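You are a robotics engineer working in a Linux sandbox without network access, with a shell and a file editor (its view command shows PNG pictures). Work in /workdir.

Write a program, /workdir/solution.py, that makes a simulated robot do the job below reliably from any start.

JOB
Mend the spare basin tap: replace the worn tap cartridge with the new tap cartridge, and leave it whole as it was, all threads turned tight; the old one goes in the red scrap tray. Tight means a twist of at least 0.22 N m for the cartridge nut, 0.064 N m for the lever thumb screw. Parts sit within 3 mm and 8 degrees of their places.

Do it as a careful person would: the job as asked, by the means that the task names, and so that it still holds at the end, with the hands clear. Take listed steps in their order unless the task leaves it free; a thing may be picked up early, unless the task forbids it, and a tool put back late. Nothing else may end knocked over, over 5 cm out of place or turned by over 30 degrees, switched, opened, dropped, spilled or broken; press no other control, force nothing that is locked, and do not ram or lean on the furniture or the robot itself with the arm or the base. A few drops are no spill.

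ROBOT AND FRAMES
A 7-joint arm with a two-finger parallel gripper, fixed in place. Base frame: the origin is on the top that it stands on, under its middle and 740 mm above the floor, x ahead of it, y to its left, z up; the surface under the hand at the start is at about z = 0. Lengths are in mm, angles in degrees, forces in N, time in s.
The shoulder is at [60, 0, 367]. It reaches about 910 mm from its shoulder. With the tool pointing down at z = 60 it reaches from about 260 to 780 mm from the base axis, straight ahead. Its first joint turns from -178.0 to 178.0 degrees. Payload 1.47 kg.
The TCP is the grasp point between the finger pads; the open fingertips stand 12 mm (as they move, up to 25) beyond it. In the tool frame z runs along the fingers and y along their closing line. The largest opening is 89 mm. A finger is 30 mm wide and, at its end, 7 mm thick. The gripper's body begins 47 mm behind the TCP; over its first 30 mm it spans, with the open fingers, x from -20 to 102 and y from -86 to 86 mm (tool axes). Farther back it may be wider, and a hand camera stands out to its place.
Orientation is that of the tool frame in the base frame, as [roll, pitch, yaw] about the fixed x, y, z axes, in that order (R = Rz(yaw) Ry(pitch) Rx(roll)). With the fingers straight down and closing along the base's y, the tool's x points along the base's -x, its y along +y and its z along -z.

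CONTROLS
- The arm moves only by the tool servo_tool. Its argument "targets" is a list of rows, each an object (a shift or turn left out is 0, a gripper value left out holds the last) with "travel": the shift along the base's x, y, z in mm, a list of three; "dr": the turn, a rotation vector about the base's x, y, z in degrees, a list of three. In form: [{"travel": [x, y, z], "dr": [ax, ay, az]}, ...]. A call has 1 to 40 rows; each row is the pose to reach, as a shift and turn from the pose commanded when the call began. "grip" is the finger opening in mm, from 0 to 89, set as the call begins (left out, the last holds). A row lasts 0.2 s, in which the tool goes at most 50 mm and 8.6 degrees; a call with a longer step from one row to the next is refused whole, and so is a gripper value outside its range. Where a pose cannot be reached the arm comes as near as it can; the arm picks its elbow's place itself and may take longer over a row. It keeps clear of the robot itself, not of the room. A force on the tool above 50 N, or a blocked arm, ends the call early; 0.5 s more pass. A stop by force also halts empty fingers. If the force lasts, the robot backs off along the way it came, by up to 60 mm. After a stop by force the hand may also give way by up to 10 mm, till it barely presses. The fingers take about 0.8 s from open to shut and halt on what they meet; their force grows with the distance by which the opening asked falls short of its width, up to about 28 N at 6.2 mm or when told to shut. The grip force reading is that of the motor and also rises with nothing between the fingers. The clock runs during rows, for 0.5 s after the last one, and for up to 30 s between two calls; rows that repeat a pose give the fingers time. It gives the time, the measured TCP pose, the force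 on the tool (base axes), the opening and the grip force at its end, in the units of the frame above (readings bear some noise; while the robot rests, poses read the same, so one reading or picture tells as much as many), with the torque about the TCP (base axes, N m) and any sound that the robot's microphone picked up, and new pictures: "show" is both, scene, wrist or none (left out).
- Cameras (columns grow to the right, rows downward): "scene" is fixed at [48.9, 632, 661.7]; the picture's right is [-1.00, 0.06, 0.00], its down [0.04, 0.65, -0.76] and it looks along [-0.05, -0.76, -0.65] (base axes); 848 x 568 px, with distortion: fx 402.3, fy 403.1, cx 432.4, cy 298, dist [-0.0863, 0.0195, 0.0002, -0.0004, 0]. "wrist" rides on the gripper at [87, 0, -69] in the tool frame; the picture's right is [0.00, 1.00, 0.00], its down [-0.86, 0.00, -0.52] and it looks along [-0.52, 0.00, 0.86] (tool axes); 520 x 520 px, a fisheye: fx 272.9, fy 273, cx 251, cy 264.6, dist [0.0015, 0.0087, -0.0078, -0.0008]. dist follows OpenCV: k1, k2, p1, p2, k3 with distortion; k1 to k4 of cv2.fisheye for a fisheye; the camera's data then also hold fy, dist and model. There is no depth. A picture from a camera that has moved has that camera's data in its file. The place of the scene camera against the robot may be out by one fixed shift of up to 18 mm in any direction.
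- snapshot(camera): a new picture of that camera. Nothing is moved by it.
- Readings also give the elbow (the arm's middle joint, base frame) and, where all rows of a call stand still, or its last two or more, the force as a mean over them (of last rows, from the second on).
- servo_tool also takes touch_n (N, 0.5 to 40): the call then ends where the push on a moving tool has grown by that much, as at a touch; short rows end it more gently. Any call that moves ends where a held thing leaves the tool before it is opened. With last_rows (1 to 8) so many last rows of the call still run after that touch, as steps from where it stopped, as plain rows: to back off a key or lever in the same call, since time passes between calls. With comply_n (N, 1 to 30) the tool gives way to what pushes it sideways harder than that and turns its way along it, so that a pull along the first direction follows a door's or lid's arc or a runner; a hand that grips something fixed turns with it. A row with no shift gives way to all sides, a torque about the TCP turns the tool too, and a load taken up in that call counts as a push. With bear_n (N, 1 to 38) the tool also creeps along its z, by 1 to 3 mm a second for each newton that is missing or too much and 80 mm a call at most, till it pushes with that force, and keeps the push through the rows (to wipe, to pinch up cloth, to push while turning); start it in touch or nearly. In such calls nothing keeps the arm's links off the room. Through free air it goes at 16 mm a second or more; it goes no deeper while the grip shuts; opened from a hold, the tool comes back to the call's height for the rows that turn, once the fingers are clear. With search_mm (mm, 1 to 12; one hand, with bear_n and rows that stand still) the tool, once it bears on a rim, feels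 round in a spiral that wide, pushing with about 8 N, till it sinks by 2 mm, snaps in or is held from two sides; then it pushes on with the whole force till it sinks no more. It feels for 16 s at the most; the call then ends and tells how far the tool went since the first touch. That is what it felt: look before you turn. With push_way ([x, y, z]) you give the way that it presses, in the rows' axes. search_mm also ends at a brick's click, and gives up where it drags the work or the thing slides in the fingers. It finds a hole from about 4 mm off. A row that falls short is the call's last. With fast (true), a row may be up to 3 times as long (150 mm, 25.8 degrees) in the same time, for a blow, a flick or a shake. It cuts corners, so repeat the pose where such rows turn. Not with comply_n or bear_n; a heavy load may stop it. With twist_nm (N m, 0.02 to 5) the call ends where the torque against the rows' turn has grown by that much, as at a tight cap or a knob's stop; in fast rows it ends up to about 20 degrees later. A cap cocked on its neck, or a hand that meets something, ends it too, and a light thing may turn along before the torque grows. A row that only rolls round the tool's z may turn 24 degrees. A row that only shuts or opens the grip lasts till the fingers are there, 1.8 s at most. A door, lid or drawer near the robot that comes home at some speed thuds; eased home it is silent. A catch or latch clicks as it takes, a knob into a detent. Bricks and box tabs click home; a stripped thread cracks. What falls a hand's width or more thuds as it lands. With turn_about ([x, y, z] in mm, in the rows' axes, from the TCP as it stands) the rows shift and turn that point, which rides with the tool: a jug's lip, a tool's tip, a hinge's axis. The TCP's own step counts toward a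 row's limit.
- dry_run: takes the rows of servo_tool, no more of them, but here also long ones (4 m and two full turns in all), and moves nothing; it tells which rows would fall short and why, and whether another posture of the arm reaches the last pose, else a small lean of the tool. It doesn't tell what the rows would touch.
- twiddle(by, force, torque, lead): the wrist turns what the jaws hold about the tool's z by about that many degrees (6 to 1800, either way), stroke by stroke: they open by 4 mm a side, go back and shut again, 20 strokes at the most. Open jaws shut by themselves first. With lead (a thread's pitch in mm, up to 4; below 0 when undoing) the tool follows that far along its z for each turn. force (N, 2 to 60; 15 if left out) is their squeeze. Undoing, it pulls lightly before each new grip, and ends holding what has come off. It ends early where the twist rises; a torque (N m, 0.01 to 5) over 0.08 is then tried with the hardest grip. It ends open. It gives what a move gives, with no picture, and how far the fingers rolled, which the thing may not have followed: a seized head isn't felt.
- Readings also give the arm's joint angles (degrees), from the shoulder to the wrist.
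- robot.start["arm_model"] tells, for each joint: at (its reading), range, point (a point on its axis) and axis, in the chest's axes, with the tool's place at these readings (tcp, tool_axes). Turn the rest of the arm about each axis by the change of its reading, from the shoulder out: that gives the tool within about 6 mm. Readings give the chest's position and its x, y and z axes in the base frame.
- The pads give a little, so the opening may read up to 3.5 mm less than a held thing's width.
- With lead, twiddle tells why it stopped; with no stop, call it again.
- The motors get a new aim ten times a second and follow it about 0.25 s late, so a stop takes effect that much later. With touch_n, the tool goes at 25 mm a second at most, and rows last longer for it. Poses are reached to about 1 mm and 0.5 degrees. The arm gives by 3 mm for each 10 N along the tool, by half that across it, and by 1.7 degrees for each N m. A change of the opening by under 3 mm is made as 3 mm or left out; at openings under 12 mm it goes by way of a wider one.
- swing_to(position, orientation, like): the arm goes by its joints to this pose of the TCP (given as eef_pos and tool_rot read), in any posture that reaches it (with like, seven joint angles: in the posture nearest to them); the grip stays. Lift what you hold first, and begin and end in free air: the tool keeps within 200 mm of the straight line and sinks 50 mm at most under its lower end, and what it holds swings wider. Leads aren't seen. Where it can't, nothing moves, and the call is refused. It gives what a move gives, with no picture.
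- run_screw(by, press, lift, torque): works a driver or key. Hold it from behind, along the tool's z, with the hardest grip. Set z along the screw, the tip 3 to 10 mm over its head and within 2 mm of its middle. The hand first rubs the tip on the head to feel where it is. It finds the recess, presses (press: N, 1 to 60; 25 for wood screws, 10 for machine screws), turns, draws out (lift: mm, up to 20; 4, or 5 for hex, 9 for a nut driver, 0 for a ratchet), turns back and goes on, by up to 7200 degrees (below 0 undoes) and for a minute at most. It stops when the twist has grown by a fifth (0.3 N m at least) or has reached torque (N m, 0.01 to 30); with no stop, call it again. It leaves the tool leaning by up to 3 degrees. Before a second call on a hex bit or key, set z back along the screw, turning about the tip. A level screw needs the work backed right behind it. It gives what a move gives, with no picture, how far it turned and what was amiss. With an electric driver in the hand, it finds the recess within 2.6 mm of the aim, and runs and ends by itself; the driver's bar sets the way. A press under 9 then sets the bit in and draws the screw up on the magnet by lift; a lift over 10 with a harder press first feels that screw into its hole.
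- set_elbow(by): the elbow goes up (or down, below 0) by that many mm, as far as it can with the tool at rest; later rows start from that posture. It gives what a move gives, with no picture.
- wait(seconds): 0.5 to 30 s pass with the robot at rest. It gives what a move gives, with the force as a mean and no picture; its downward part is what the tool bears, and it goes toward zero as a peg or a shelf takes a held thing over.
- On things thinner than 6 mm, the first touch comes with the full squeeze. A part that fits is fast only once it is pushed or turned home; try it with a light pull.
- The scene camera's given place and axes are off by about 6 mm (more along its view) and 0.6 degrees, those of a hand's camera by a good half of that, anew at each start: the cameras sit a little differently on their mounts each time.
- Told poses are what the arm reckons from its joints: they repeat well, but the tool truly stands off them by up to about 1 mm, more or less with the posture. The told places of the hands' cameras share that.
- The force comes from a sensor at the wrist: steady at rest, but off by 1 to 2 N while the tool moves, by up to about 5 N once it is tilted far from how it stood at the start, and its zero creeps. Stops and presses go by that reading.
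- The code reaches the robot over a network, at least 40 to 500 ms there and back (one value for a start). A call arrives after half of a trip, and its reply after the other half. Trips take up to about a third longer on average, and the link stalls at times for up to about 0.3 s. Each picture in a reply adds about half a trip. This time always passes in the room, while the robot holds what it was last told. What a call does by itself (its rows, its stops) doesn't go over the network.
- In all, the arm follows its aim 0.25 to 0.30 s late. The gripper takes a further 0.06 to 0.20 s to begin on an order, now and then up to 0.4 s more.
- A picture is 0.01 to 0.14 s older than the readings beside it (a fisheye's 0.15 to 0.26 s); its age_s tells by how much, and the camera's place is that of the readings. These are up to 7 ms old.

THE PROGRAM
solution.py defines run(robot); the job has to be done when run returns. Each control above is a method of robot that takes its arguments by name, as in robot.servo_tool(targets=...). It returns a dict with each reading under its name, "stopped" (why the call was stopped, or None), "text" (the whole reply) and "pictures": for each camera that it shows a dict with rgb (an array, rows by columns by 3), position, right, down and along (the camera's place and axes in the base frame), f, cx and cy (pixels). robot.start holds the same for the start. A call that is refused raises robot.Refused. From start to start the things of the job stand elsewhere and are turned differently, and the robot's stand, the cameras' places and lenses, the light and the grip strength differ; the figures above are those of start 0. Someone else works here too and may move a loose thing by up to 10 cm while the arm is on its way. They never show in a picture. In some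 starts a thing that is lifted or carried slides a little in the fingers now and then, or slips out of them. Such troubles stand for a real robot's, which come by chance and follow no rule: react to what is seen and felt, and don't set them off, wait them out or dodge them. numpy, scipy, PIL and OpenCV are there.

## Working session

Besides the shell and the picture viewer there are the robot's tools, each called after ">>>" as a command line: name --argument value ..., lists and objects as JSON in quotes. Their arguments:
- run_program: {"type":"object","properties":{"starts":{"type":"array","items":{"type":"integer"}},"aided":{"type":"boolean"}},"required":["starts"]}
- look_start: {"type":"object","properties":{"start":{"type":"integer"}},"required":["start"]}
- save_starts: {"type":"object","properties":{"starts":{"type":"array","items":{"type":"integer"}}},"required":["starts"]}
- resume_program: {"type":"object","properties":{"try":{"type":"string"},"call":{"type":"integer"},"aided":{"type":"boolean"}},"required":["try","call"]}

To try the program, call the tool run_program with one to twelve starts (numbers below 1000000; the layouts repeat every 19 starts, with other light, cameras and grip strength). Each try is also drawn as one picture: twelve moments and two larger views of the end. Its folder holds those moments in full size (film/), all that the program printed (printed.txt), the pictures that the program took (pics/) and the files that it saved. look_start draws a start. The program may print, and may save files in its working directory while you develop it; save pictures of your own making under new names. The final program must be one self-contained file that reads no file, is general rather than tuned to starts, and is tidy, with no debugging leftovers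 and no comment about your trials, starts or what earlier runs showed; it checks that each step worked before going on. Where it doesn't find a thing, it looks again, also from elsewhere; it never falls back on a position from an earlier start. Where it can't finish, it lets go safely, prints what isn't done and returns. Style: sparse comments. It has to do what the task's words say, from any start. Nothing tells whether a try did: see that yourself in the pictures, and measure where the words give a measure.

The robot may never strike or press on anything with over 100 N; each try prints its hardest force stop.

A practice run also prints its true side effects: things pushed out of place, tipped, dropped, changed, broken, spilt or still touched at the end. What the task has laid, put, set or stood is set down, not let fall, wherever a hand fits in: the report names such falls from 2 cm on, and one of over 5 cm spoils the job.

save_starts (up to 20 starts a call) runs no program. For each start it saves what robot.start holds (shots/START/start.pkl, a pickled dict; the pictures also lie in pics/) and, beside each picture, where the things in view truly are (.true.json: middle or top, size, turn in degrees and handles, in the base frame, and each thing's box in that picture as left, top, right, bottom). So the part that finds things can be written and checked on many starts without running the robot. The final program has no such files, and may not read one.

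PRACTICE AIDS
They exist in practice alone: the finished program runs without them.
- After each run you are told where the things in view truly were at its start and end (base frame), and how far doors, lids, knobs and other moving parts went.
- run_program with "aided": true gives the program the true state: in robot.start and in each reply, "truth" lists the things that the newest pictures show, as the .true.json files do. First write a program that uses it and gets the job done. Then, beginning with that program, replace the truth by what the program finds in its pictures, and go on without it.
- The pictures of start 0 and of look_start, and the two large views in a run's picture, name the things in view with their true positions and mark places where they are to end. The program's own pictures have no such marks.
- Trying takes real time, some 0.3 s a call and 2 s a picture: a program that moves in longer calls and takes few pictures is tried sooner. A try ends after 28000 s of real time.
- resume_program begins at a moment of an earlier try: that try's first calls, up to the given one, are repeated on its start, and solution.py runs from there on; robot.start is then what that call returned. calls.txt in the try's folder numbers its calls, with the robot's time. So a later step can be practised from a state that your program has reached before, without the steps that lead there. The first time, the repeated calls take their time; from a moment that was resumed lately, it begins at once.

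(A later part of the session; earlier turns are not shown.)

```bash
cd /workdir && cat dev/cam.py dev/coarse.py dev/plate.py dev/shape.py dev/find.py
```

```text
class View:
    """A picture with its camera; `mount` corrects the hand camera's told place (mm) and axes (rad)."""

    def __init__(self, pic, mount=np.zeros(6)):
        self.pic = pic
        self.rgb = np.asarray(pic['rgb'], np.float32)
        self.log = np.log(cv2.GaussianBlur(self.rgb, (0, 0), 0.6) + 6)
        self.fisheye = pic.get('model') == 'fisheye'
        self.remount(mount)

    def remount(self, mount):
        axes = np.array([self.pic[k] for k in ('right', 'down', 'along')], float).T
        self.origin = np.asarray(self.pic['position'], float) + axes @ mount[:3]
        self.axes = axes @ Rot.from_rotvec(mount[3:]).as_matrix()

    def project(self, points):
        x, y, z = np.moveaxis((points - self.origin) @ self.axes, -1, 0)
        k = self.pic['dist']
        if self.fisheye:
            r = np.hypot(x, y) + 1e-9
            a = np.arctan2(r, z)
            s = a * np.polyval([k[3], k[2], k[1], k[0], 1], np.minimum(a, 1.3) ** 2) / r
        else:
            z = np.maximum(z, 1.)
            r2 = np.minimum((x * x + y * y) / (z * z), 2.)
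            s = (1 + k[0] * r2 + k[1] * r2 * r2) / z
        return np.stack([self.pic['f'] * x * s + self.pic['cx'], self.pic['fy'] * y * s + self.pic['cy']], -1)

    def sees(self, px):
        """Inside the picture and clear of the hand."""
        x, y = px[..., 0], px[..., 1]
        rows, cols = self.rgb.shape[:2]
        ok = (x > 1) & (y > 1) & (x < cols - 2) & (y < rows - 2)
        if self.fisheye:
            x, y = (x - self.pic['cx']) / self.pic['f'], (y - self.pic['cy']) / self.pic['fy']
            ok &= (np.hypot(x, y) < 1.04) & (y < 0.55)
        return ok

    def sample(self, px, image=None):
        flat = px.reshape(-1, 2).astype(np.float32)
        image = self.log if image is None else image
        grid = np.resize(flat, (len(flat) // 1000 + 1, 1000, 2))
        out = cv2.remap(image, grid, None, cv2.INTER_LINEAR, borderMode=cv2.BORDER_REPLICATE)
        return out.reshape(-1, *image.shape[2:])[:len(flat)].reshape(px.shape[:-1] + image.shape[2:])

    def plan(self, centre, yaw, half, res, image=None):
        """The picture laid flat on the level of `centre`: points, values and validity."""
        a, b = np.meshgrid(np.arange(-half[0], half[0] + 1e-6, res), np.arange(-half[1], half[1] + 1e-6, res))
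        points = centre + a[..., None] * way(yaw) + b[..., None] * way(yaw + 90)
        px = self.project(points)
        return points, self.sample(px, image), self.sees(px)


BOARD_Z, PLATE_Z, TRAY_Z, TRAY_RIM = 12., 22., 16., 34.
BOARD_HALF, PLATE_HALF, TRAY_HALF = (420., 155.), (85., 65.), (55., 45.)
AXIS_BEHIND_MIDDLE = 25.
FINGERTIP = 25.2
CARRY = 220.


def brightness(log):
    return log.mean(-1)


def warmth(log):
    return log[..., 0] - log[..., 2]


def side_steps(field, ok, half, gap, cap):
    """For every pixel as a rectangle's middle: the mean outward rise of `field` over each of its sides."""
    sides = []
    for axis, reach, length in ((1, half[0], half[1]), (0, half[1], half[0])):
        both = np.roll(ok, gap, axis) & np.roll(ok, -gap, axis)
        rise = np.clip((np.roll(field, -gap, axis) - np.roll(field, gap, axis)) / cap, -1, 1) * both
        size = 2 * int(length) + 1
        rise = cv2.blur(rise.astype(np.float32), (1, size) if axis else (size, 1), borderType=cv2.BORDER_CONSTANT)
        for sign in (1, -1):
            shift = np.float32([[1, 0, -sign * reach * axis], [0, 1, -sign * reach * (1 - axis)]])
            sides.append(sign * cv2.warpAffine(rise, shift, rise.shape[::-1]))
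    return np.array(sides)


def find_board(view):
    """The brown board with the grey plate near its middle: (score, board's middle, its long way)."""
    res, span, middle = 6., 1020., np.array([250., 0., BOARD_Z + 4])
    _, log, ok = view.plan(middle, 0, (span, span), res)
    stack = np.dstack([brightness(log), warmth(log), ok]).astype(np.float32)
    c = span / res
    best = (-9., None, None)
    for yaw in np.arange(0, 180, 2.):
        flat = cv2.warpAffine(stack, cv2.getRotationMatrix2D((c, c), yaw, 1), stack.shape[:2])
        seen = flat[..., 2] > 0.99
        rim = side_steps(flat[..., 0], seen, np.divide(BOARD_HALF, res), 2, 0.4)
        plate = side_steps(flat[..., 1], seen, np.divide(PLATE_HALF, res), 2, 0.2).mean(0)
        score = 0.1 * (rim[0] + rim[1]) + 0.15 * (rim[2] + rim[3]) + 0.5 * cv2.dilate(plate, np.ones((5, 5)))
        row, col = np.unravel_index(score.argmax(), score.shape)
        if score[row, col] > best[0]:
            best = (score[row, col], middle + res * ((col - c) * way(yaw) + (row - c) * way(yaw + 90)), yaw)
    return best


def find_plate(view, board, front):
    """The plate's rough middle and front anywhere on the board."""
    res, best = 3., (-9., None, None)
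    for yaw in front + np.arange(-40, 41, 4):
        points, log, ok = view.plan(at(board, PLATE_Z), yaw - 90, (330, 270), res)
        score = side_steps(warmth(log), ok, np.divide(PLATE_HALF, res), 2, 0.2).mean(0)
        if score.max() > best[0]:
            best = (score.max(), at(points.reshape(-1, 3)[score.argmax()], 0), yaw)
    return best[1:]


def plate_edges(view, middle, front, reach):
    """Edge points of the plate near a guess: their places on the plate, pixels and normals in the picture."""
    along, across = np.linspace(-78, 78, 27), np.linspace(-58, 58, 21)
    local = np.array([(sign * PLATE_HALF[1], a, sign, 0) for sign in (1, -1) for a in along] +
                     [(a, sign * PLATE_HALF[0], 0, sign) for sign in (1, -1) for a in across])
    axes = np.array([way(front), way(front + 90)])
    points, normals = at(middle, 0) + local[:, :2] @ axes, local[:, 2:] @ axes
    points[:, 2] = np.where(((view.origin - points) * normals).sum(1) > 0, BOARD_Z, PLATE_Z)
    steps = np.arange(-reach - 3, reach + 3.01, 0.25)
    px = view.project(points[:, None] + steps[:, None] * normals[:, None])
    profile = np.mean([warmth(view.sample(px + d)) for d in ((0, 0), (1, 0), (-1, 0), (0, 1), (0, -1))], 0)
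    rise = gaussian_filter1d(profile, 5, axis=1, order=1, mode='nearest')[:, 12:-12]
    k = rise.argmax(1) + 12
    rows = np.arange(len(k))
    good = (rise.max(1) > 0.008) & view.sees(px).all(1) & (k > 12) & (k < len(steps) - 13)
    tangent = view.project(points + np.cross(UP, normals)) - view.project(points)
    normal = tangent[:, ::-1] * (1, -1) / np.linalg.norm(tangent, axis=1)[:, None]
    return np.c_[local[:, :2], points[:, 2]][good], px[rows, k][good], normal[good]


def fit_plate(views, middle, front, mount=None):
    """The plate's middle and front, the share of its outline seen, and the mount (fitted unless given)."""
    scale = np.array([2., 2., 2., .004, .004, .004])
    x = np.r_[middle[:2], front, np.zeros(6) if mount is None else []]

    def misfit(x):
        out = [x[3:]]
        for view, (local, px, normal) in zip(views, edges):
            view.remount(x[3:] * scale if mount is None else mount)
            out.append(((view.project(at(x, 0) + turn(x[2]).apply(local)) - px) * normal).sum(1))
        return np.concatenate(out)

    for reach in (14, 8, 4):
        edges = [plate_edges(view, x, x[2], reach) for view in views]
        if sum(len(e[0]) for e in edges) < 20:
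            return middle, front, 0., mount
        x = least_squares(misfit, x, loss='cauchy', f_scale=reach / 6).x
    share = (np.abs(misfit(x)[len(x) - 3:]) < 1.5).sum() / (96 * len(views))
    return at(x, 0), x[2], share, x[3:] * scale if mount is None else mount


Pose = namedtuple('Pose', 'place rot')


def circle(radius, z, y=0.):
    """Points of a level circle, each with its tangent."""
    a = np.linspace(0, 2 * np.pi, max(int(radius * 1.8), 8), endpoint=False)
    return np.c_[radius * np.cos(a), y + radius * np.sin(a), z + 0 * a, -np.sin(a), np.cos(a), 0 * a]


def segment(a, b):
    n = max(int(np.linalg.norm(b - a) / 3), 2)
    return np.c_[a + np.outer((np.arange(n) + 0.5) / n, b - a), np.tile(unit(b - a), (n, 1))]


class Shape:
    """A turned body, given by the (radius, height) corners of its outside and how deep it is hollow from below."""

    def __init__(self, section, hollow=0, blade=None, dots=()):
        corners = np.array(section + [(section[-1][0], hollow), (section[0][0], hollow)])
        mask = cv2.fillPoly(np.zeros((300, 120), np.uint8), [np.int32(corners * 4 + (0, 4))], 1)
        self.mask = cv2.erode(mask, np.ones((3, 3)))
        self.walls = [(r, low, high) for (r, low), (s, high) in zip(section, section[1:]) if r == s and high > low]
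        lines = [circle(r, z) for r, z in section if r] + [circle(*dot) for dot in dots]
        self.blade = blade and np.array(blade, float)
        if blade:
            root, tip = (self.blade[i] + [(0, 8, 0), (0, -8, 0)] for i in (0, 1))
            lines += [segment(root[0], tip[0]), segment(root[1], tip[1]), segment(*tip)]
        self.lines = np.vstack(lines)
        self.middle = UP * section[-1][1] / 2
        self.balls = [(UP * (low + high) / 2, np.hypot(r, (high - low) / 2)) for r, low, high in self.walls]
        self.balls += [(p, 11) for p in np.linspace(*self.blade, 5)] if blade else []

    def points(self, pose):
        return pose.place + pose.rot.apply(self.lines[:, :3])

    def centre(self, pose):
        return pose.place + pose.rot.apply(self.middle)

    def edges(self, eye):
        """The edges and outlines that show from a point in the body's own axes: points and tangents."""
        lines = [self.lines]
        for radius, low, high in self.walls:
            half = np.degrees(np.arccos(min(radius / (np.hypot(*eye[:2]) + 1e-6), 1)))
            if half > 30:
                sides = radius * way(bearing(eye) + half), radius * way(bearing(eye) - half)
                lines += [segment(at(side, low), at(side, high)) for side in sides]
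        lines = np.vstack(lines)
        rays = lines[:, None, :3] + np.arange(1, 46, 1.2)[:, None] * unit(eye - lines[:, :3])[:, None]
        rows = np.clip(rays[..., 2] * 4 + 4.5, 0, 299).astype(int)
        cols = np.clip(np.hypot(rays[..., 0], rays[..., 1]) * 4 + 0.5, 0, 119).astype(int)
        shown = lines[~self.mask[rows, cols].any(1)]
        return shown[:, :3], shown[:, 3:]

    def resting(self, rot, point, edge=np.min):
        """The pose with this turn in which the body's middle is over a point and its lowest edge level with it."""
        return Pose(at(point - rot.apply(self.middle), point[2] - edge(rot.apply(self.lines[:, :3])[:, 2])), rot)


def agreement(views, shape, pose, shifts=np.zeros((1, 3)), gap=1.):
    """How much of the body's edges the pictures bear out, for each shift of the pose."""
    total, matrix = 0., pose.rot.as_matrix()
    for view in views:
        points, tangents = shape.edges((view.origin - pose.place) @ matrix)
        points = pose.place + points @ matrix.T
        px = view.project(points)
        along = view.project(points + tangents @ matrix.T) - px
        weight = np.linalg.norm(along, axis=1)
        along = gap * unit(along)
        across = along[:, ::-1] * (1, -1)
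        slope = view.project(points + np.eye(3)[:, None]) - px
        px = px + np.tensordot(shifts, slope, 1)
        step, grain = (np.linalg.norm(view.sample(px + d) - view.sample(px - d), axis=-1) for d in (across, along))
        step = np.maximum(step - grain, 0)
        total = total + ((step / (step + 0.2) - 0.25) * view.sees(px)) @ weight / (weight.max() + 1e-9)
    return total / len(views)


def grid(reach, step, heights=(0,)):
    a = np.arange(-reach, reach + 1e-6, step)
    return np.array([(x, y, z) for x in a for y in a for z in heights], float)


def slide(views, shape, pose, shifts, gap):
    scores = agreement(views, shape, pose, shifts, gap)
    return scores.max(), Pose(pose.place + shifts[scores.argmax()], pose.rot)


def refine(views, shape, pose, free=True):
    """Climbs to the best pose nearby; unless free, the body only slides and turns on its level."""
    axes = np.eye(3) if free else UP[None][:shape.blade is not None]
    for step, angle, gap in ((1., 6., 1.5), (0.7, 3., 1.2), (0.35, 1.2, 1.), (0.2, 0.5, 1.)):
        shifts = grid(2 * step, step, (-step, 0, step) if free else (0,))
        best = slide(views, shape, pose, shifts, gap)
        for axis in np.tile(axes, (2, 1)):
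            pose = best[1]
            for sign in (1, -1):
                rot = Rot.from_rotvec(sign * angle * axis, degrees=True) * pose.rot
                turned = Pose(shape.centre(pose) - rot.apply(shape.middle), rot)
                best = max(best, slide(views, shape, turned, shifts, gap), key=first)
        pose = best[1]
    return best


def quality(views, shape, pose):
    """About 0.4 where the pictures clearly show the body in that pose, and 0.1 or less where they show none."""
    counts = [len(shape.edges(pose.rot.inv().apply(view.origin - pose.place))[0]) for view in views]
    return agreement(views, shape, pose)[0] / np.mean(counts)


def blueness(log, mat):
    return np.clip((warmth(mat - log) - 0.33) / 0.3, 0, 1)


def redness(log, mat):
    return np.clip(((log - mat) @ np.float32([1, -1, 0]) - 0.3) / 0.3, 0, 1)


def blobs(mask, points, res):
    """Points of each patch of a mask, the largest first, with its area."""
    mask = cv2.morphologyEx(mask.astype(np.uint8), cv2.MORPH_OPEN, np.ones((2, 2), np.uint8))
    count, label, stats, _ = cv2.connectedComponentsWithStats(mask)
    order = sorted(range(1, count), key=lambda i: -stats[i, 4])
    return [(points[label == i], stats[i, 4] * res * res) for i in order[:6]]


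def cover(view, solid, px):
    """How far a convex solid covers each of the pixels (0 to 1)."""
    hull = cv2.convexHull(view.project(solid).astype(np.float32))[:, 0].astype(float)
    side = np.roll(hull, -1, 0) - hull
    normal = side[:, ::-1] * (1, -1) / (np.linalg.norm(side, axis=1)[:, None] + 1e-9)
    return np.clip(0.5 - (px @ normal.T - (hull * normal).sum(1)).max(1) / 2.5, 0, 1)


def box(x, y, z):
    return np.array([(a, b, c) for a in x for b in y for c in z], float)


def drum(radius, low, high):
    return np.vstack([circle(radius, low), circle(radius, high)])[:, :3]


BARREL, RIB, STEM = drum(12.5, 0, 38), box((11, 15.7), (-3, 3), (12, 31)), box((-5, 5), (-5, 5), (38, 65))


def fit_cartridge(views, mats, place):
    """Place and rib direction of the standing blue cartridge, and how well its shape agrees (0 to 1)."""
    data = []
    for view, mat in zip(views, mats):
        x, y, w, h = cv2.boundingRect(view.project(drum(26, 0, 45) + place).astype(np.float32))
        px = np.mgrid[x:x + w, y:y + h].reshape(2, -1).T.astype(float)
        px = px[view.sees(px)]
        data.append((view, px, blueness(view.sample(px), mat)))

    def misfit(x):
        out = []
        for view, px, blue in data:
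            barrel, rib, stem = (cover(view, turn(x[2]).apply(s) + at(x, place[2]), px) for s in (BARREL, RIB, STEM))
            out.append(np.maximum(barrel, rib) * (1 - stem) - blue)
        return np.concatenate(out)

    def cost(x):
        return (misfit(x) ** 2).sum()

    def refine(x):
        return minimize(cost, x, method='Nelder-Mead', options=dict(
            xatol=0.1, fatol=0.1, initial_simplex=x + np.vstack([np.zeros(3), np.diag([2., 2., 10.])]))).x

    x = refine(np.r_[place[:2], 0.])
    x = refine(min((np.r_[x[:2], a] for a in range(0, 360, 10)), key=cost))
    x = min((refine(x + (0, 0, a)) for a in (0, 90, 180, 270)), key=cost)
    return at(x, place[2]), x[2], 1 - cost(x) / (sum((blue ** 2).sum() for _, _, blue in data) + 1)
```

```bash
cd /workdir && cat dev/dbg.py dev/inject.py dev/e9.py dev/show.py dev/t18.py dev/t23.py dev/replay.py; ls runs | tail -30; ls runs/021* | head
```

```text
import pickle, sys, traceback, builtins, time
np.set_printoptions(precision=2, suppress=True)
_n = [0]
def log(*a):
    with open('log.txt', 'a') as f: builtins.print(*a, file=f)
def print(*a, **k):
    log(*a); builtins.print(*a, **k)
def _short(r):
    return [l for l in r['text'].split('\n') if not l.startswith(('chest','elbow','joint','t:','eef','tool_rot','wrist_f','moment','opening','grasp_f','stopped','mean force','stops so far'))]
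def _who():
    f = sys._getframe(2); names = []
    while f and len(names) < 3:
        if f.f_code.co_name not in ('move', 'do', 'call', '_call', 'run', 'attend', '_run', 'wrapped', '<module>', '<genexpr>', '<listcomp>', 'send', '<lambda>') and f.f_code.co_filename == _who.__code__.co_filename: names.append(f.f_code.co_name)
        f = f.f_back
    return '<'.join(names)
def _truth(r):
    T = {t['name']: t for t in r.get('truth', [])}
    return T, '; '.join(f"{k.replace('tap ','').replace('cartridge','c').replace('lever thumb ','')} {[round(c,1) for c in t['centre']]} y{t['yaw']:.0f} t{t['tilt']}".replace('.0','').replace(', ',',') for k, t in T.items() if 'centre' in t and not any(w in k for w in ('board', 'leaflet', 'shirt')))
class Proxy:
    job = None
    def __init__(self, robot):
        self.robot, self.start, self.Refused = robot, robot.start, robot.Refused
        pickle.dump(dict(robot.start), open('start.pkl', 'wb'))
    def send(self, name, **args):
        extra = {k: v for k, v in args.items() if k != 'targets'}
        try:
            r = getattr(self.robot, name)(**args)
        except self.Refused as e:
            log('REFUSED', _who(), name, extra, str(e)[:300]); raise
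        _n[0] += 1
        with open('replies.pkl', 'ab') as f: pickle.dump((name, args, {k: v for k, v in r.items() if k != 'pictures'}), f)
        if name == 'snapshot':
            T, text = _truth(r); log(f'#{_n[0]} look {_who()}', text); j = Proxy.job
            pickle.dump(dict(pic=r['pictures']['wrist'], p=j.hand.pos, rot=j.hand.last['tool_rot'], truth=T, opening=j.hand.opening, mount=j.mount, who=_who()), open(f'v{_n[0]:03d}.pkl', 'wb'))
        elif name == 'dry_run':
            log(f'#{_n[0]} dry_run {_who()}', r['text'][:400].replace('\n', ' | '))
        else:
            log(f"#{_n[0]} {_who()} {name if name != 'servo_tool' else ''}{extra or ''} t{r['t']} p{r['eef_pos']} r{r['tool_rot']} F{r['wrist_force']} M{r['moment']} op{r['opening']}/{r['grasp_force']} j7 {r['joint angles'][6]} {(r['stopped'] or '').replace('the force on the tool changed by as much as was asked','touch').split('; the commanded')[0][:130]} {_short(r) or ''}")
        return r
    def call(self, name, **args):
        return self.send(name, **args)
    def __getattr__(self, name):
        return lambda **args: self.call(name, **args)
def _pose(p):
    return p and f'{p.place} tilt {tilt(p.rot):.0f} axis {bearing(p.rot.apply(UP)):.0f} x {bearing(p.rot.apply((1,0,0))):.1f}'
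def _trace(name, show=lambda r: r):
    fn = globals()[name]
    def wrapped(*a, **k):
        r = fn(*a, **k); log('   =', name, show(r)); return r
    globals()[name] = wrapped
def _trace_m(name, show, cls=None):
    cls = cls or Job
    fn = getattr(cls, name)
    def wrapped(self, *a, **k):
        t = time.process_time()
        try:
            r = fn(self, *a, **k)
        except Trouble as e:
            if name in ('fit', 'remove', 'find_tap'): print('TROUBLE', name, [getattr(x, 'name', x) for x in a], e, 'call', _n[0])
            raise
        log('   ==', name, [x.name for x in a if isinstance(x, Part)], show(self, r), 'cpu %.1f' % (time.process_time() - t)); return r
    setattr(cls, name, wrapped)
_trace('find_board'); _trace('find_plate'); _trace('fit_plate', lambda r: r[:3]); _trace('fit_cartridge'); _trace('quality')
_trace_m('locate_tap', lambda s, r: (s.bench.axis, s.bench.front, s.mount[:3], np.degrees(s.mount[3:]), s.bench.tray, _pose(s.bench.loose[NEW])))
_trace_m('centre_on_tap', lambda s, r: (s.bench.axis, s.offset, s.hand.rise))
_trace_m('sight', lambda s, r: (_pose(r), list(s.errors.values())))
_trace_m('search', lambda s, r: _pose(r))
_trace('fit_pose', lambda r: (round(r[0], 1), _pose(r[1])))
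_trace_m('inspect', lambda s, r: (r[0], _pose(r[1])))
_trace_m('put_down', lambda s, r: _pose(r))
_trace_m('over_tap', lambda s, r: (s.bench.axis, s.bench.front))
_trace_m('over_tray', lambda s, r: s.bench.tray)
_trace_m('grips', lambda s, r: r[:3], Bench)
_trace_m('free_places', lambda s, r: r[:2], Bench)
for _name in ('feel_top', 'holds_twist', 'fit', 'remove', 'find_tap', 'take', 'take_cartridge', 'recover', 'lower_on', 'topple'): _trace_m(_name, lambda s, r: r)
_init = Job.__init__
def _new_init(self, robot):
    _init(self, robot); Proxy.job = self
Job.__init__ = _new_init
_run = run
def run(robot):
    try:
        _run(Proxy(robot))
    except Exception:
        print(traceback.format_exc())


class _Inject:
    chance, most = 0.35, 4
    count, rng, wait = 0, None, None
_take_up = Job.take_up
def _new_take_up(self, part, *a, **k):
    _take_up(self, part, *a, **k)
    I = _Inject
    I.rng = I.rng or np.random.default_rng(int(abs(sum(self.robot.start['pictures']['scene']['position'])) * 10))
    I.wait = I.rng.uniform(1.6, 7.5) if self.held.usual and I.count < I.most and I.rng.random() < I.chance else None
Job.take_up = _new_take_up
def _call(self, name, **args):
    I, hand = _Inject, Proxy.job.hand
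    if name != 'servo_tool' or not hand.load or I.wait is None:
        return self.send(name, **args)
    rows = args['targets']
    k = max(int(I.wait / 0.2), 0)
    if k >= len(rows):
        I.wait -= 0.2 * len(rows) + 0.7
        return self.send(name, **args)
    I.wait = None; I.count += 1
    rest = rows[k:k + 4]
    if k:
        r = self.send(name, **{**args, 'targets': rows[:k]})
        if r['stopped']: return r
        t0, r0 = np.array(rows[k - 1].get('travel', [0, 0, 0])), Rot.from_rotvec(rows[k - 1]['dr'], degrees=True)
        rest = [{'travel': (np.array(w.get('travel', [0, 0, 0])) - t0).tolist(), 'dr': (Rot.from_rotvec(w['dr'], degrees=True) * r0.inv()).as_rotvec(degrees=True).tolist()} for w in rest]
    print('DROP', Proxy.job.held.part.name, 'call', _n[0])
    self.send(name, **{**args, 'targets': rest + rest[-1:] * 3, 'grip': hand.load + 7})
    return self.send(name, targets=[{}], grip=0)
Proxy.call = _call


def _run(robot):
    job = Job(robot); B = job.bench
    job.mount = np.r_[0.02, -1.75, 1.44, np.radians([0.22, -0.13, 0.])]
    B.board = Slab(np.array([520, 500, 12.]), 0, BOARD_HALF); B.axis = np.array([520, 486.3, 0.]); B.plate = Slab(B.axis + 25 * way(90), 0, PLATE_HALF)
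    B.tray = Slab(np.array([252, 534, 0.]), 144.5, TRAY_HALF)
    B.loose = {LEVER: None, SCREW: Pose(np.array([380, 564, 12.]), turn(0)), WORN: Pose(np.array([253, 534, 16.]), turn(0))}
    job.hand.move(at(job.hand.p, 260), grip=89)
    seen, pose = job.inspect(LEVER, np.array([150, 529, 12.]))
    job.pick(LEVER, pose)
    job.look()
    job.park()
    job.look()
    print(job.take(LEVER, 10))
    job.look()
import sys,re
d,a,b=sys.argv[1],int(sys.argv[2]),int(sys.argv[3]); key=sys.argv[4] if len(sys.argv)>4 else ''; skip=sys.argv[5].split(',') if len(sys.argv)>5 else []
n=0; last=None
for l in open('/workdir/runs/%s/log.txt'%d):
    l=l.rstrip(); m=re.match(r'#(\d+) ',l)
    if m: n=int(m.group(1))
    if not a<=n<=b: continue
    if m and ' look ' in l[:14]:
        t='; '.join(x for x in re.findall(r'[a-z ]+ \[[^;]*',l.split(' ',3)[3] if len(l.split(' ',3))>3 else '') if any(k in x for k in key.split(',')))
        if t!=last and t: print('#%d look'%n,t); last=t
        continue
    if re.match(r'#\d+ look_from',l) or '= fit_plate' in l or any(s in l for s in skip): continue
    l=re.sub(r'np\.float64\(([-\d]+\.?\d{0,2})\d*\)',r'\1',l).replace('array(','').replace('])',']'); l=re.sub(r'(\d\.\d\d)\d+',r'\1',l); l=re.sub(r' cpu 0\.\d| j7 \S+| t\d+\.\d|(?<=\d)\.0(?=[,\]])','',l); l=re.sub(r' +',' ',l).replace(', ',',')
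    if '== sight' in l: l=re.sub(r',\[\[.*','',l)
    print(l[:260])
exec(open('/workdir/dev/replay.py').read())
B=Bench(); B.board=Slab(np.array([550,0,12.]),-90,BOARD_HALF); B.axis=np.array([535,0,0.]); B.plate=Slab(B.axis+25*way(0),-90,PLATE_HALF)
B.tray=Slab(np.array([550,270,0.]),-90,TRAY_HALF)
B.loose={p:None for p in (SCREW,LEVER,DOME,NUT,NEW)}
def lying(part,c,yaw,pitch=90,floor=12): return part.shape.resting(Rot.from_euler('yz',(pitch,yaw),degrees=True),at(c,floor))
for part,r in ((NEW,12.5),(NUT,20.5),(DOME,24),(SCREW,10.8)):
    touch=np.sqrt(r*r-(r-10)**2)
    res=[]
    for name,c,yaw,pitch,fl in (('plate side',(560,85+touch),0,90,12),('plate side up',(560,85+r),0,0,12),('plate back',(495-touch,0),90,90,12),('tray side',(550,215-r),0,90,12),('tray side up',(550,215-r),0,0,12),('tap side',(535,27+r),0,90,22),('tap up',(535,27+r),0,0,22),('under spout',(590,0),90,90,22),('under spout2',(595,0),0,90,22),('tray mid',(550,270),0,90,16),('tray edge',(550,270+53-r),0,90,16),('tray corner up',(550+43-r,270+53-r),0,0,16)):
        g=B.grips(part,lying(part,np.array(c),yaw,pitch,fl)); res.append('%s:%d'%(name,len(g)))
    print(part.name,res)
exec(open('/workdir/dev/replay.py').read())
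B=Bench(); B.board=Slab(np.array([520,500,12.]),0,BOARD_HALF); B.axis=np.array([520,485,0.]); B.plate=Slab(B.axis+25*way(90),0,PLATE_HALF)
B.loose={p:None for p in (SCREW,LEVER,DOME,NUT,NEW)}
for tray in ((252,534),(249,530),(256,536)):
    B.tray=Slab(np.array([*tray,0.]),144.5,TRAY_HALF); B.snags=[]
    pose=Pose(np.array([149.7,529.3,12.]),turn(87))
    print(B.comfort(LEVER,pose.place,267)); t=time.time(); print(B.grips(LEVER,pose)[:2],time.time()-t)
    B.snags=[(pose.place,267)]; print(B.grips(LEVER,pose)[:2])
t=time.time(); print(B.grips(NUT,Pose(np.array([789.5,-151,12.]),turn(87)))[:3],time.time()-t)
# offline replay of logged surveys
import sys, pickle, glob, re, time
exec(''.join(open('/workdir/dev/%s.py'%n).read() for n in 'motion cam coarse plate shape find parts bench job'.split()))
np.set_printoptions(precision=2, suppress=True)
NAMES={SCREW:'lever thumb screw',LEVER:'tap lever',DOME:'tap dome',NUT:'cartridge nut',WORN:'worn tap cartridge',NEW:'new tap cartridge'}
def cases(pattern):
    for d in sorted(glob.glob('/workdir/runs/'+pattern)):
        L=open(d+'/log.txt').read().split('\n'); cur=[]; ins=[]; prev=''; part=None; out=[]
        for l in L:
            m=re.match(r'#(\d+) look ',l)
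            if m:
                n=int(m.group(1))
                if 'survey' in prev:
                    if len(cur)==4: cur=[]
                    cur.append(n)
                    if len(cur)==4: out.append(dict(dir=d,views=cur,ins=[],part=None))
                elif 'inspect' in prev and out: out[-1]['ins'].append(n)
            m=re.search(r"== inspect \['(.*?)'\]",l)
            if m and out and not out[-1]['part']: out[-1]['part']=[p for p in NAMES if p.name==m.group(1)][0]
            if re.match(r'#\d+ ',l) and ' look ' not in l[:14]: prev=l
        seen=set()
        for c in out:
            if not c['part']: continue
            c['T']={}
            for n in c['views']: c['T'].update(load(c,n)['truth'])
            t=c['T'].get(NAMES[c['part']])
            key=t and (c['part'],round(t['centre'][0]/8),round(t['centre'][1]/8),round(t['tilt']/10))
            if t and key not in seen: seen.add(key); c['t']=t; yield c
def load(c,n): return pickle.load(open(f"{c['dir']}/v{n:03d}.pkl",'rb'))
def job(c):
    files=sorted(int(f.split('/v')[-1][:-4]) for f in glob.glob(c['dir']+'/v*.pkl'))
    mount=load(c,c['views'][0])['mount']; T0=load(c,files[3])['truth']; b=T0['tap repair board']; T=c['T']
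    j=Job.__new__(Job); j.bench=B=Bench(); B.board=Slab(at(b['centre'],12.), b['yaw']+180, BOARD_HALF)
    B.axis=at(T0['tap dome']['centre'],0); B.plate=Slab(B.axis+25*way(b['yaw']-90), b['yaw']+180, PLATE_HALF); B.loose={NEW:Pose(at(T0['new tap cartridge']['centre'],12),turn(0))}; j.things_at_first=B.things(); B.loose={}
    for p,name in NAMES.items():
        t=T.get(name)
        if t and t['centre'][2]<90:
            place=at(t['centre'],t['foot_top_z'][0]); rot=turn(t['yaw']-90)
            B.loose[p]=Pose(place-(rot.apply((31,0,0)) if p is LEVER else 0),rot)
    B.loose[c['part']]=None
    j.overviews=[((),View(load(c,o)['pic'],mount)) for o in files[1:5]]
    it=iter(c['views']); j.look_from=lambda **k: View(load(c,next(it))['pic'],mount)
    j.hand=type('H',(),dict(load=0))(); j.mount=mount
    return j
def off(c,pose):
    P=c['part'].shape.points(pose); return apart((P.min(0)+P.max(0))/2,np.array(c['t']['centre'],float))
017_start58
017_start59
017_start60
017_start61
018_start50
019_start62
019_start63
019_start64
019_start65
019_start66
019_start67
019_start68
019_start69
019_start70
019_start71
019_start72
019_start73
020_start69
021_start74
021_start75
021_start76
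021_start77
021_start78
021_start79
021_start80
021_start81
021_start82
021_start83
021_start84
021_start85
runs/021_start74:
calls.txt
film
film.png
log.txt
pics
printed.txt
replies.pkl
solution.py
start.pkl
```

```bash
cd /workdir && grep "TROUBLE\|DROP\|Not done\|mended" runs/021*/log.txt | cut -c1-200; grep -n "blocked\|leans\|lean" runs/021_start77/log.txt | cut -c1-330 | head -20
```

```text
runs/021_start74/log.txt:TROUBLE remove ['lever', 0] it slipped out of the fingers call 90
runs/021_start74/log.txt:TROUBLE remove ['cartridge nut', 0] it slipped out of the fingers call 172
runs/021_start74/log.txt:DROP worn cartridge call 220
runs/021_start74/log.txt:TROUBLE remove ['worn cartridge', 0] it slipped out of the fingers call 222
runs/021_start74/log.txt:DROP cartridge nut call 305
runs/021_start74/log.txt:TROUBLE fit ['cartridge nut', 0] it slipped out of the fingers call 307
runs/021_start74/log.txt:DROP cartridge nut call 341
runs/021_start74/log.txt:TROUBLE fit ['cartridge nut', 1] it slipped out of the fingers call 343
runs/021_start74/log.txt:The tap is mended.
runs/021_start75/log.txt:DROP cartridge nut call 150
runs/021_start75/log.txt:TROUBLE remove ['cartridge nut', 0] it slipped out of the fingers call 152
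runs/021_start75/log.txt:DROP worn cartridge call 269
runs/021_start75/log.txt:TROUBLE remove ['worn cartridge', 0] it slipped out of the fingers call 271
runs/021_start75/log.txt:DROP cartridge nut call 469
runs/021_start75/log.txt:TROUBLE fit ['cartridge nut', 0] it slipped out of the fingers call 471
runs/021_start75/log.txt:TROUBLE fit ['cartridge nut', 1] it slipped out of the fingers call 505
runs/021_start75/log.txt:DROP cartridge nut call 572
runs/021_start75/log.txt:TROUBLE fit ['cartridge nut', 2] it slipped out of the fingers call 574
runs/021_start75/log.txt:TROUBLE fit ['thumb screw', 0] it is not in sight call 813
runs/021_start75/log.txt:TROUBLE fit ['thumb screw', 1] it is not in sight call 858
runs/021_start75/log.txt:TROUBLE fit ['thumb screw', 2] it is not in sight call 903
runs/021_start75/log.txt:TROUBLE fit ['thumb screw', 3] it is not in sight call 948
runs/021_start75/log.txt:TROUBLE fit ['thumb screw', 4] it is not in sight call 993
runs/021_start75/log.txt:TROUBLE fit ['thumb screw', 5] it is not in sight call 1038
runs/021_start75/log.txt:Not done: fit the thumb screw (it is not in sight)
runs/021_start76/log.txt:DROP thumb screw call 74
runs/021_start76/log.txt:TROUBLE remove ['thumb screw', 0] it slipped out of the fingers call 76
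runs/021_start76/log.txt:TROUBLE remove ['thumb screw', 1] it is not in sight call 100
runs/021_start76/log.txt:TROUBLE remove ['thumb screw', 2] it is not in sight call 124
runs/021_start76/log.txt:TROUBLE remove ['thumb screw', 3] it is not in sight call 148
runs/021_start76/log.txt:TROUBLE remove ['thumb screw', 4] it is not in sight call 172
runs/021_start76/log.txt:TROUBLE remove ['thumb screw', 5] it is not in sight call 196
runs/021_start76/log.txt:Not done: take off the thumb screw (it is not in sight) take off the lever take off the dome take off the cartridge nut put the worn cartridge in the tray fit the new cartridg
runs/021_start77/log.txt:DROP dome call 104
runs/021_start77/log.txt:TROUBLE remove ['dome', 0] it slipped out of the fingers call 106
runs/021_start77/log.txt:TROUBLE remove ['dome', 1] the fingers meet something call 157
runs/021_start77/log.txt:TROUBLE remove ['dome', 2] the fingers meet something call 201
runs/021_start77/log.txt:DROP cartridge nut call 322
runs/021_start77/log.txt:TROUBLE remove ['cartridge nut', 0] it slipped out of the fingers call 324
runs/021_start77/log.txt:DROP cartridge nut call 355
runs/021_start77/log.txt:TROUBLE remove ['cartridge nut', 1] it slipped out of the fingers call 357
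runs/021_start77/log.txt:The tap is mended.
runs/021_start78/log.txt:DROP cartridge nut call 153
runs/021_start78/log.txt:TROUBLE remove ['cartridge nut', 0] it slipped out of the fingers call 155
runs/021_start78/log.txt:DROP lever call 295
runs/021_start78/log.txt:TROUBLE fit ['lever', 0] it slipped out of the fingers call 297
runs/021_start78/log.txt:TROUBLE fit ['lever', 1] it slipped out of the fingers call 393
runs/021_start78/log.txt:TROUBLE fit ['lever', 2] there is no free place for it on the board call 435
runs/021_start78/log.txt:TROUBLE fit ['lever', 3] it slipped out of the fingers call 535
runs/021_start78/log.txt:TROUBLE fit ['lever', 4] it could not be stood upright call 736
runs/021_start78/log.txt:TROUBLE fit ['lever', 5] it slipped out of the fingers call 826
runs/021_start78/log.txt:Not done: fit the lever (it slipped out of the fingers) fit the thumb screw
runs/021_start79/log.txt:DROP lever call 87
runs/021_start79/log.txt:TROUBLE remove ['lever', 0] it slipped out of the fingers call 89
runs/021_start79/log.txt:DROP new cartridge call 242
runs/021_start79/log.txt:TROUBLE fit ['new cartridge', 0] it slipped out of the fingers call 244
runs/021_start79/log.txt:DROP cartridge nut call 370
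runs/021_start79/log.txt:TROUBLE fit ['cartridge nut', 0] it slipped out of the fingers call 372
runs/021_start79/log.txt:DROP cartridge nut call 407
runs/021_start79/log.txt:TROUBLE fit ['cartridge nut', 1] it slipped out of the fingers call 409
runs/021_start79/log.txt:TROUBLE fit ['cartridge nut', 2] the hand cannot get at it call 434
runs/021_start79/log.txt:TROUBLE fit ['cartridge nut', 3] the hand cannot get at it call 452
runs/021_start79/log.txt:TROUBLE fit ['cartridge nut', 4] the hand cannot get at it call 470
runs/021_start79/log.txt:TROUBLE fit ['cartridge nut', 5] the hand cannot get at it call 488
runs/021_start79/log.txt:Not done: fit the cartridge nut (the hand cannot get at it) fit the dome fit the lever fit the thumb screw
runs/021_start80/log.txt:DROP lever call 89
runs/021_start80/log.txt:TROUBLE remove ['lever', 0] it slipped out of the fingers call 91
runs/021_start80/log.txt:DROP cartridge nut call 268
runs/021_start80/log.txt:TROUBLE fit ['cartridge nut', 0] it slipped out of the fingers call 270
runs/021_start80/log.txt:DROP cartridge nut call 305
runs/021_start80/log.txt:TROUBLE fit ['cartridge nut', 1] it slipped out of the fingers call 307
runs/021_start80/log.txt:DROP lever call 468
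runs/021_start80/log.txt:TROUBLE fit ['lever', 0] it slipped out of the fingers call 470
runs/021_start80/log.txt:TROUBLE fit ['lever', 1] it could not be stood upright call 674
runs/021_start80/log.txt:TROUBLE fit ['lever', 2] there is nothing to set it on call 840
runs/021_start80/log.txt:TROUBLE fit ['lever', 3] it slipped out of the fingers call 911
runs/021_start80/log.txt:The tap is mended.
runs/021_start81/log.txt:DROP thumb screw call 73
runs/021_start81/log.txt:TROUBLE remove ['thumb screw', 0] it slipped out of the fingers call 75
runs/021_start81/log.txt:TROUBLE remove ['thumb screw', 1] it could not be stood upright call 280
runs/021_start81/log.txt:TROUBLE remove ['thumb screw', 2] it is not between the fingers call 369
runs/021_start81/log.txt:TROUBLE remove ['thumb screw', 3] the fingers meet something call 392
runs/021_start81/log.txt:TROUBLE remove ['thumb screw', 4] something is in the way call 521
runs/021_start81/log.txt:TROUBLE remove ['thumb screw', 5] it could not be stood upright call 727
runs/021_start81/log.txt:Not done: take off the thumb screw (it could not be stood upright) take off the lever take off the dome take off the cartridge nut put the worn cartridge in the tray fit the n
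runs/021_start82/log.txt:DROP lever call 91
runs/021_start82/log.txt:TROUBLE remove ['lever', 0] it slipped out of the fingers call 93
runs/021_start82/log.txt:TROUBLE remove ['lever', 1] it is not in sight call 138
runs/021_start82/log.txt:TROUBLE remove ['lever', 2] it is not in sight call 183
runs/021_start82/log.txt:TROUBLE remove ['lever', 3] it is not in sight call 269
runs/021_start82/log.txt:TROUBLE remove ['lever', 4] it is not in sight call 314
runs/021_start82/log.txt:TROUBLE remove ['lever', 5] it is not in sight call 359
runs/021_start82/log.txt:Not done: take off the lever (it is not in sight) take off the dome take off the cartridge nut put the worn cartridge in the tray fit the new cartridge fit the cartridge nut f
runs/021_start83/log.txt:DROP dome call 103
runs/021_start83/log.txt:TROUBLE remove ['dome', 0] it slipped out of the fingers call 105
runs/021_start83/log.txt:DROP new cartridge call 228
runs/021_start83/log.txt:TROUBLE fit ['new cartridge', 0] it slipped out of the fingers call 230
runs/021_start83/log.txt:The tap is mended.
runs/021_start84/log.txt:DROP thumb screw call 72
runs/021_start84/log.txt:TROUBLE remove ['thumb screw', 0] it slipped out of the fingers call 74
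runs/021_start84/log.txt:DROP lever call 144
runs/021_start84/log.txt:TROUBLE remove ['lever', 0] it slipped out of the fingers call 146
runs/021_start84/log.txt:DROP new cartridge call 333
runs/021_start84/log.txt:TROUBLE fit ['new cartridge', 0] it slipped out of the fingers call 335
runs/021_start84/log.txt:TROUBLE fit ['new cartridge', 1] it is not in sight call 373
runs/021_start84/log.txt:TROUBLE fit ['new cartridge', 2] it is not in sight call 411
runs/021_start84/log.txt:TROUBLE fit ['new cartridge', 3] it is not in sight call 449
runs/021_start84/log.txt:TROUBLE fit ['new cartridge', 4] it is not in sight call 487
runs/021_start84/log.txt:TROUBLE fit ['new cartridge', 5] it is not in sight call 525
runs/021_start84/log.txt:Not done: fit the new cartridge (it is not in sight) fit the cartridge nut fit the dome fit the lever fit the thumb screw
runs/021_start85/log.txt:DROP worn cartridge call 170
runs/021_start85/log.txt:TROUBLE remove ['worn cartridge', 0] it slipped out of the fingers call 172
runs/021_start85/log.txt:DROP dome call 281
runs/021_start85/log.txt:TROUBLE fit ['dome', 0] it slipped out of the fingers call 283
runs/021_start85/log.txt:The tap is mended.
215:   == grips ['dome'] [Grip(place=array([506.58, 364.03,  52.  ]), yaw=-115.03120941236602, lean=50, lean_after=-40, width=48, spare=18.0), Grip(place=array([505.74, 362.22,  50.  ]), yaw=-115.03120941236602, lean=55, lean_after=-35, width=48, spare=18.0), Grip(place=array([504.89, 360.41,  49.  ]), yaw=-115.03120941236602, l
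218:#155 lower_and_clasp<pick<recover  t302.0 p[511.6, 361.6, 138.0] r[177.2, -49.7, 67.6] F[0.0, -0.3, -0.4] M[0.08, -0.02, 0.01] op65.5/0.0 j7 36.5 stopped in row 5: the arm was blocked (forearm on something outside) ['the forearm leant on something, up to 49 N', 'hardest press of base, trunk or arm so far: 47 N']
219:#156 touch<lower_and_clasp<pick {'touch_n': 4} t305.1 p[514.9, 359.3, 108.5] r[175.9, -49.2, 68.8] F[0.2, -0.4, -0.3] M[0.08, 0.0, 0.04] op65.5/0.0 j7 39.5 stopped in row 9: the arm was blocked (forearm on something outside) ['the forearm leant on something, up to 57 N', 'hardest press of base, trunk or arm so far: 57 N']
290:   == grips ['dome'] [Grip(place=array([502.35, 354.82,  45.  ]), yaw=-115.28900933862082, lean=45, lean_after=-45, width=48, spare=18.0), Grip(place=array([502.35, 354.82,  46.  ]), yaw=-115.28900933862082, lean=50, lean_after=-40, width=48, spare=18.0), Grip(place=array([502.35, 354.82,  46.  ]), yaw=-115.28900933862082, l
293:#199 lower_and_clasp<pick<recover  t441.9 p[505.9, 353.0, 174.0] r[178.3, -44.8, 66.0] F[0.2, -0.5, -0.8] M[0.12, -0.02, 0.04] op65.5/0.0 j7 27.4 stopped in row 5: the arm was blocked (forearm on something outside) ['the forearm leant on something, up to 43 N', 'hardest press of base, trunk or arm so far: 57 N']
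294:#200 touch<lower_and_clasp<pick {'touch_n': 4} t445.6 p[507.9, 351.6, 126.3] r[177.0, -44.4, 67.3] F[0.0, 0.0, -0.8] M[0.08, -0.03, 0.0] op65.5/0.0 j7 30.6 stopped in row 12: the arm was blocked (forearm on something outside) ['the forearm leant on something, up to 57 N', 'hardest press of base, trunk or arm so far: 57 N']
365:   == grips ['dome'] [Grip(place=array([509.85, 371.34,  56.  ]), yaw=65.2096682730137, lean=-25, lean_after=65, width=48, spare=18.0), Grip(place=array([509.85, 371.34,  55.  ]), yaw=65.2096682730137, lean=-30, lean_after=60, width=48, spare=18.0), Grip(place=array([509.85, 371.34,  56.  ]), yaw=65.2096682730137, lean=-20, 
374:#249 lower_and_clasp<pick<recover  t577.8 p[506.4, 363.9, 96.7] r[179.9, -49.8, 65.3] F[-0.1, -0.4, -0.9] M[0.12, -0.06, 0.0] op65.5/0.0 j7 25.8  ['the forearm leant on something, up to 4 N', 'hardest press of base, trunk or arm so far: 57 N']
375:#250 touch<lower_and_clasp<pick {'touch_n': 4} t580.2 p[507.3, 364.3, 51.8] r[179.9, -49.8, 65.3] F[-0.2, -0.7, -0.7] M[0.14, -0.05, 0.01] op65.5/0.0 j7 28.6  ['the forearm leant on something, up to 6 N', 'hardest press of base, trunk or arm so far: 57 N']
538:   == grips ['cartridge nut'] [Grip(place=array([601.48,  84.52, 166.5 ]), yaw=311.3191397222229, lean=0, lean_after=30, width=41.0, spare=18.0), Grip(place=array([600.15,  86.02, 166.5 ]), yaw=311.3191397222229, lean=-5, lean_after=25, width=41.0, spare=18.0), Grip(place=array([598.83,  87.52, 165.5 ]), yaw=311.319139722222
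```

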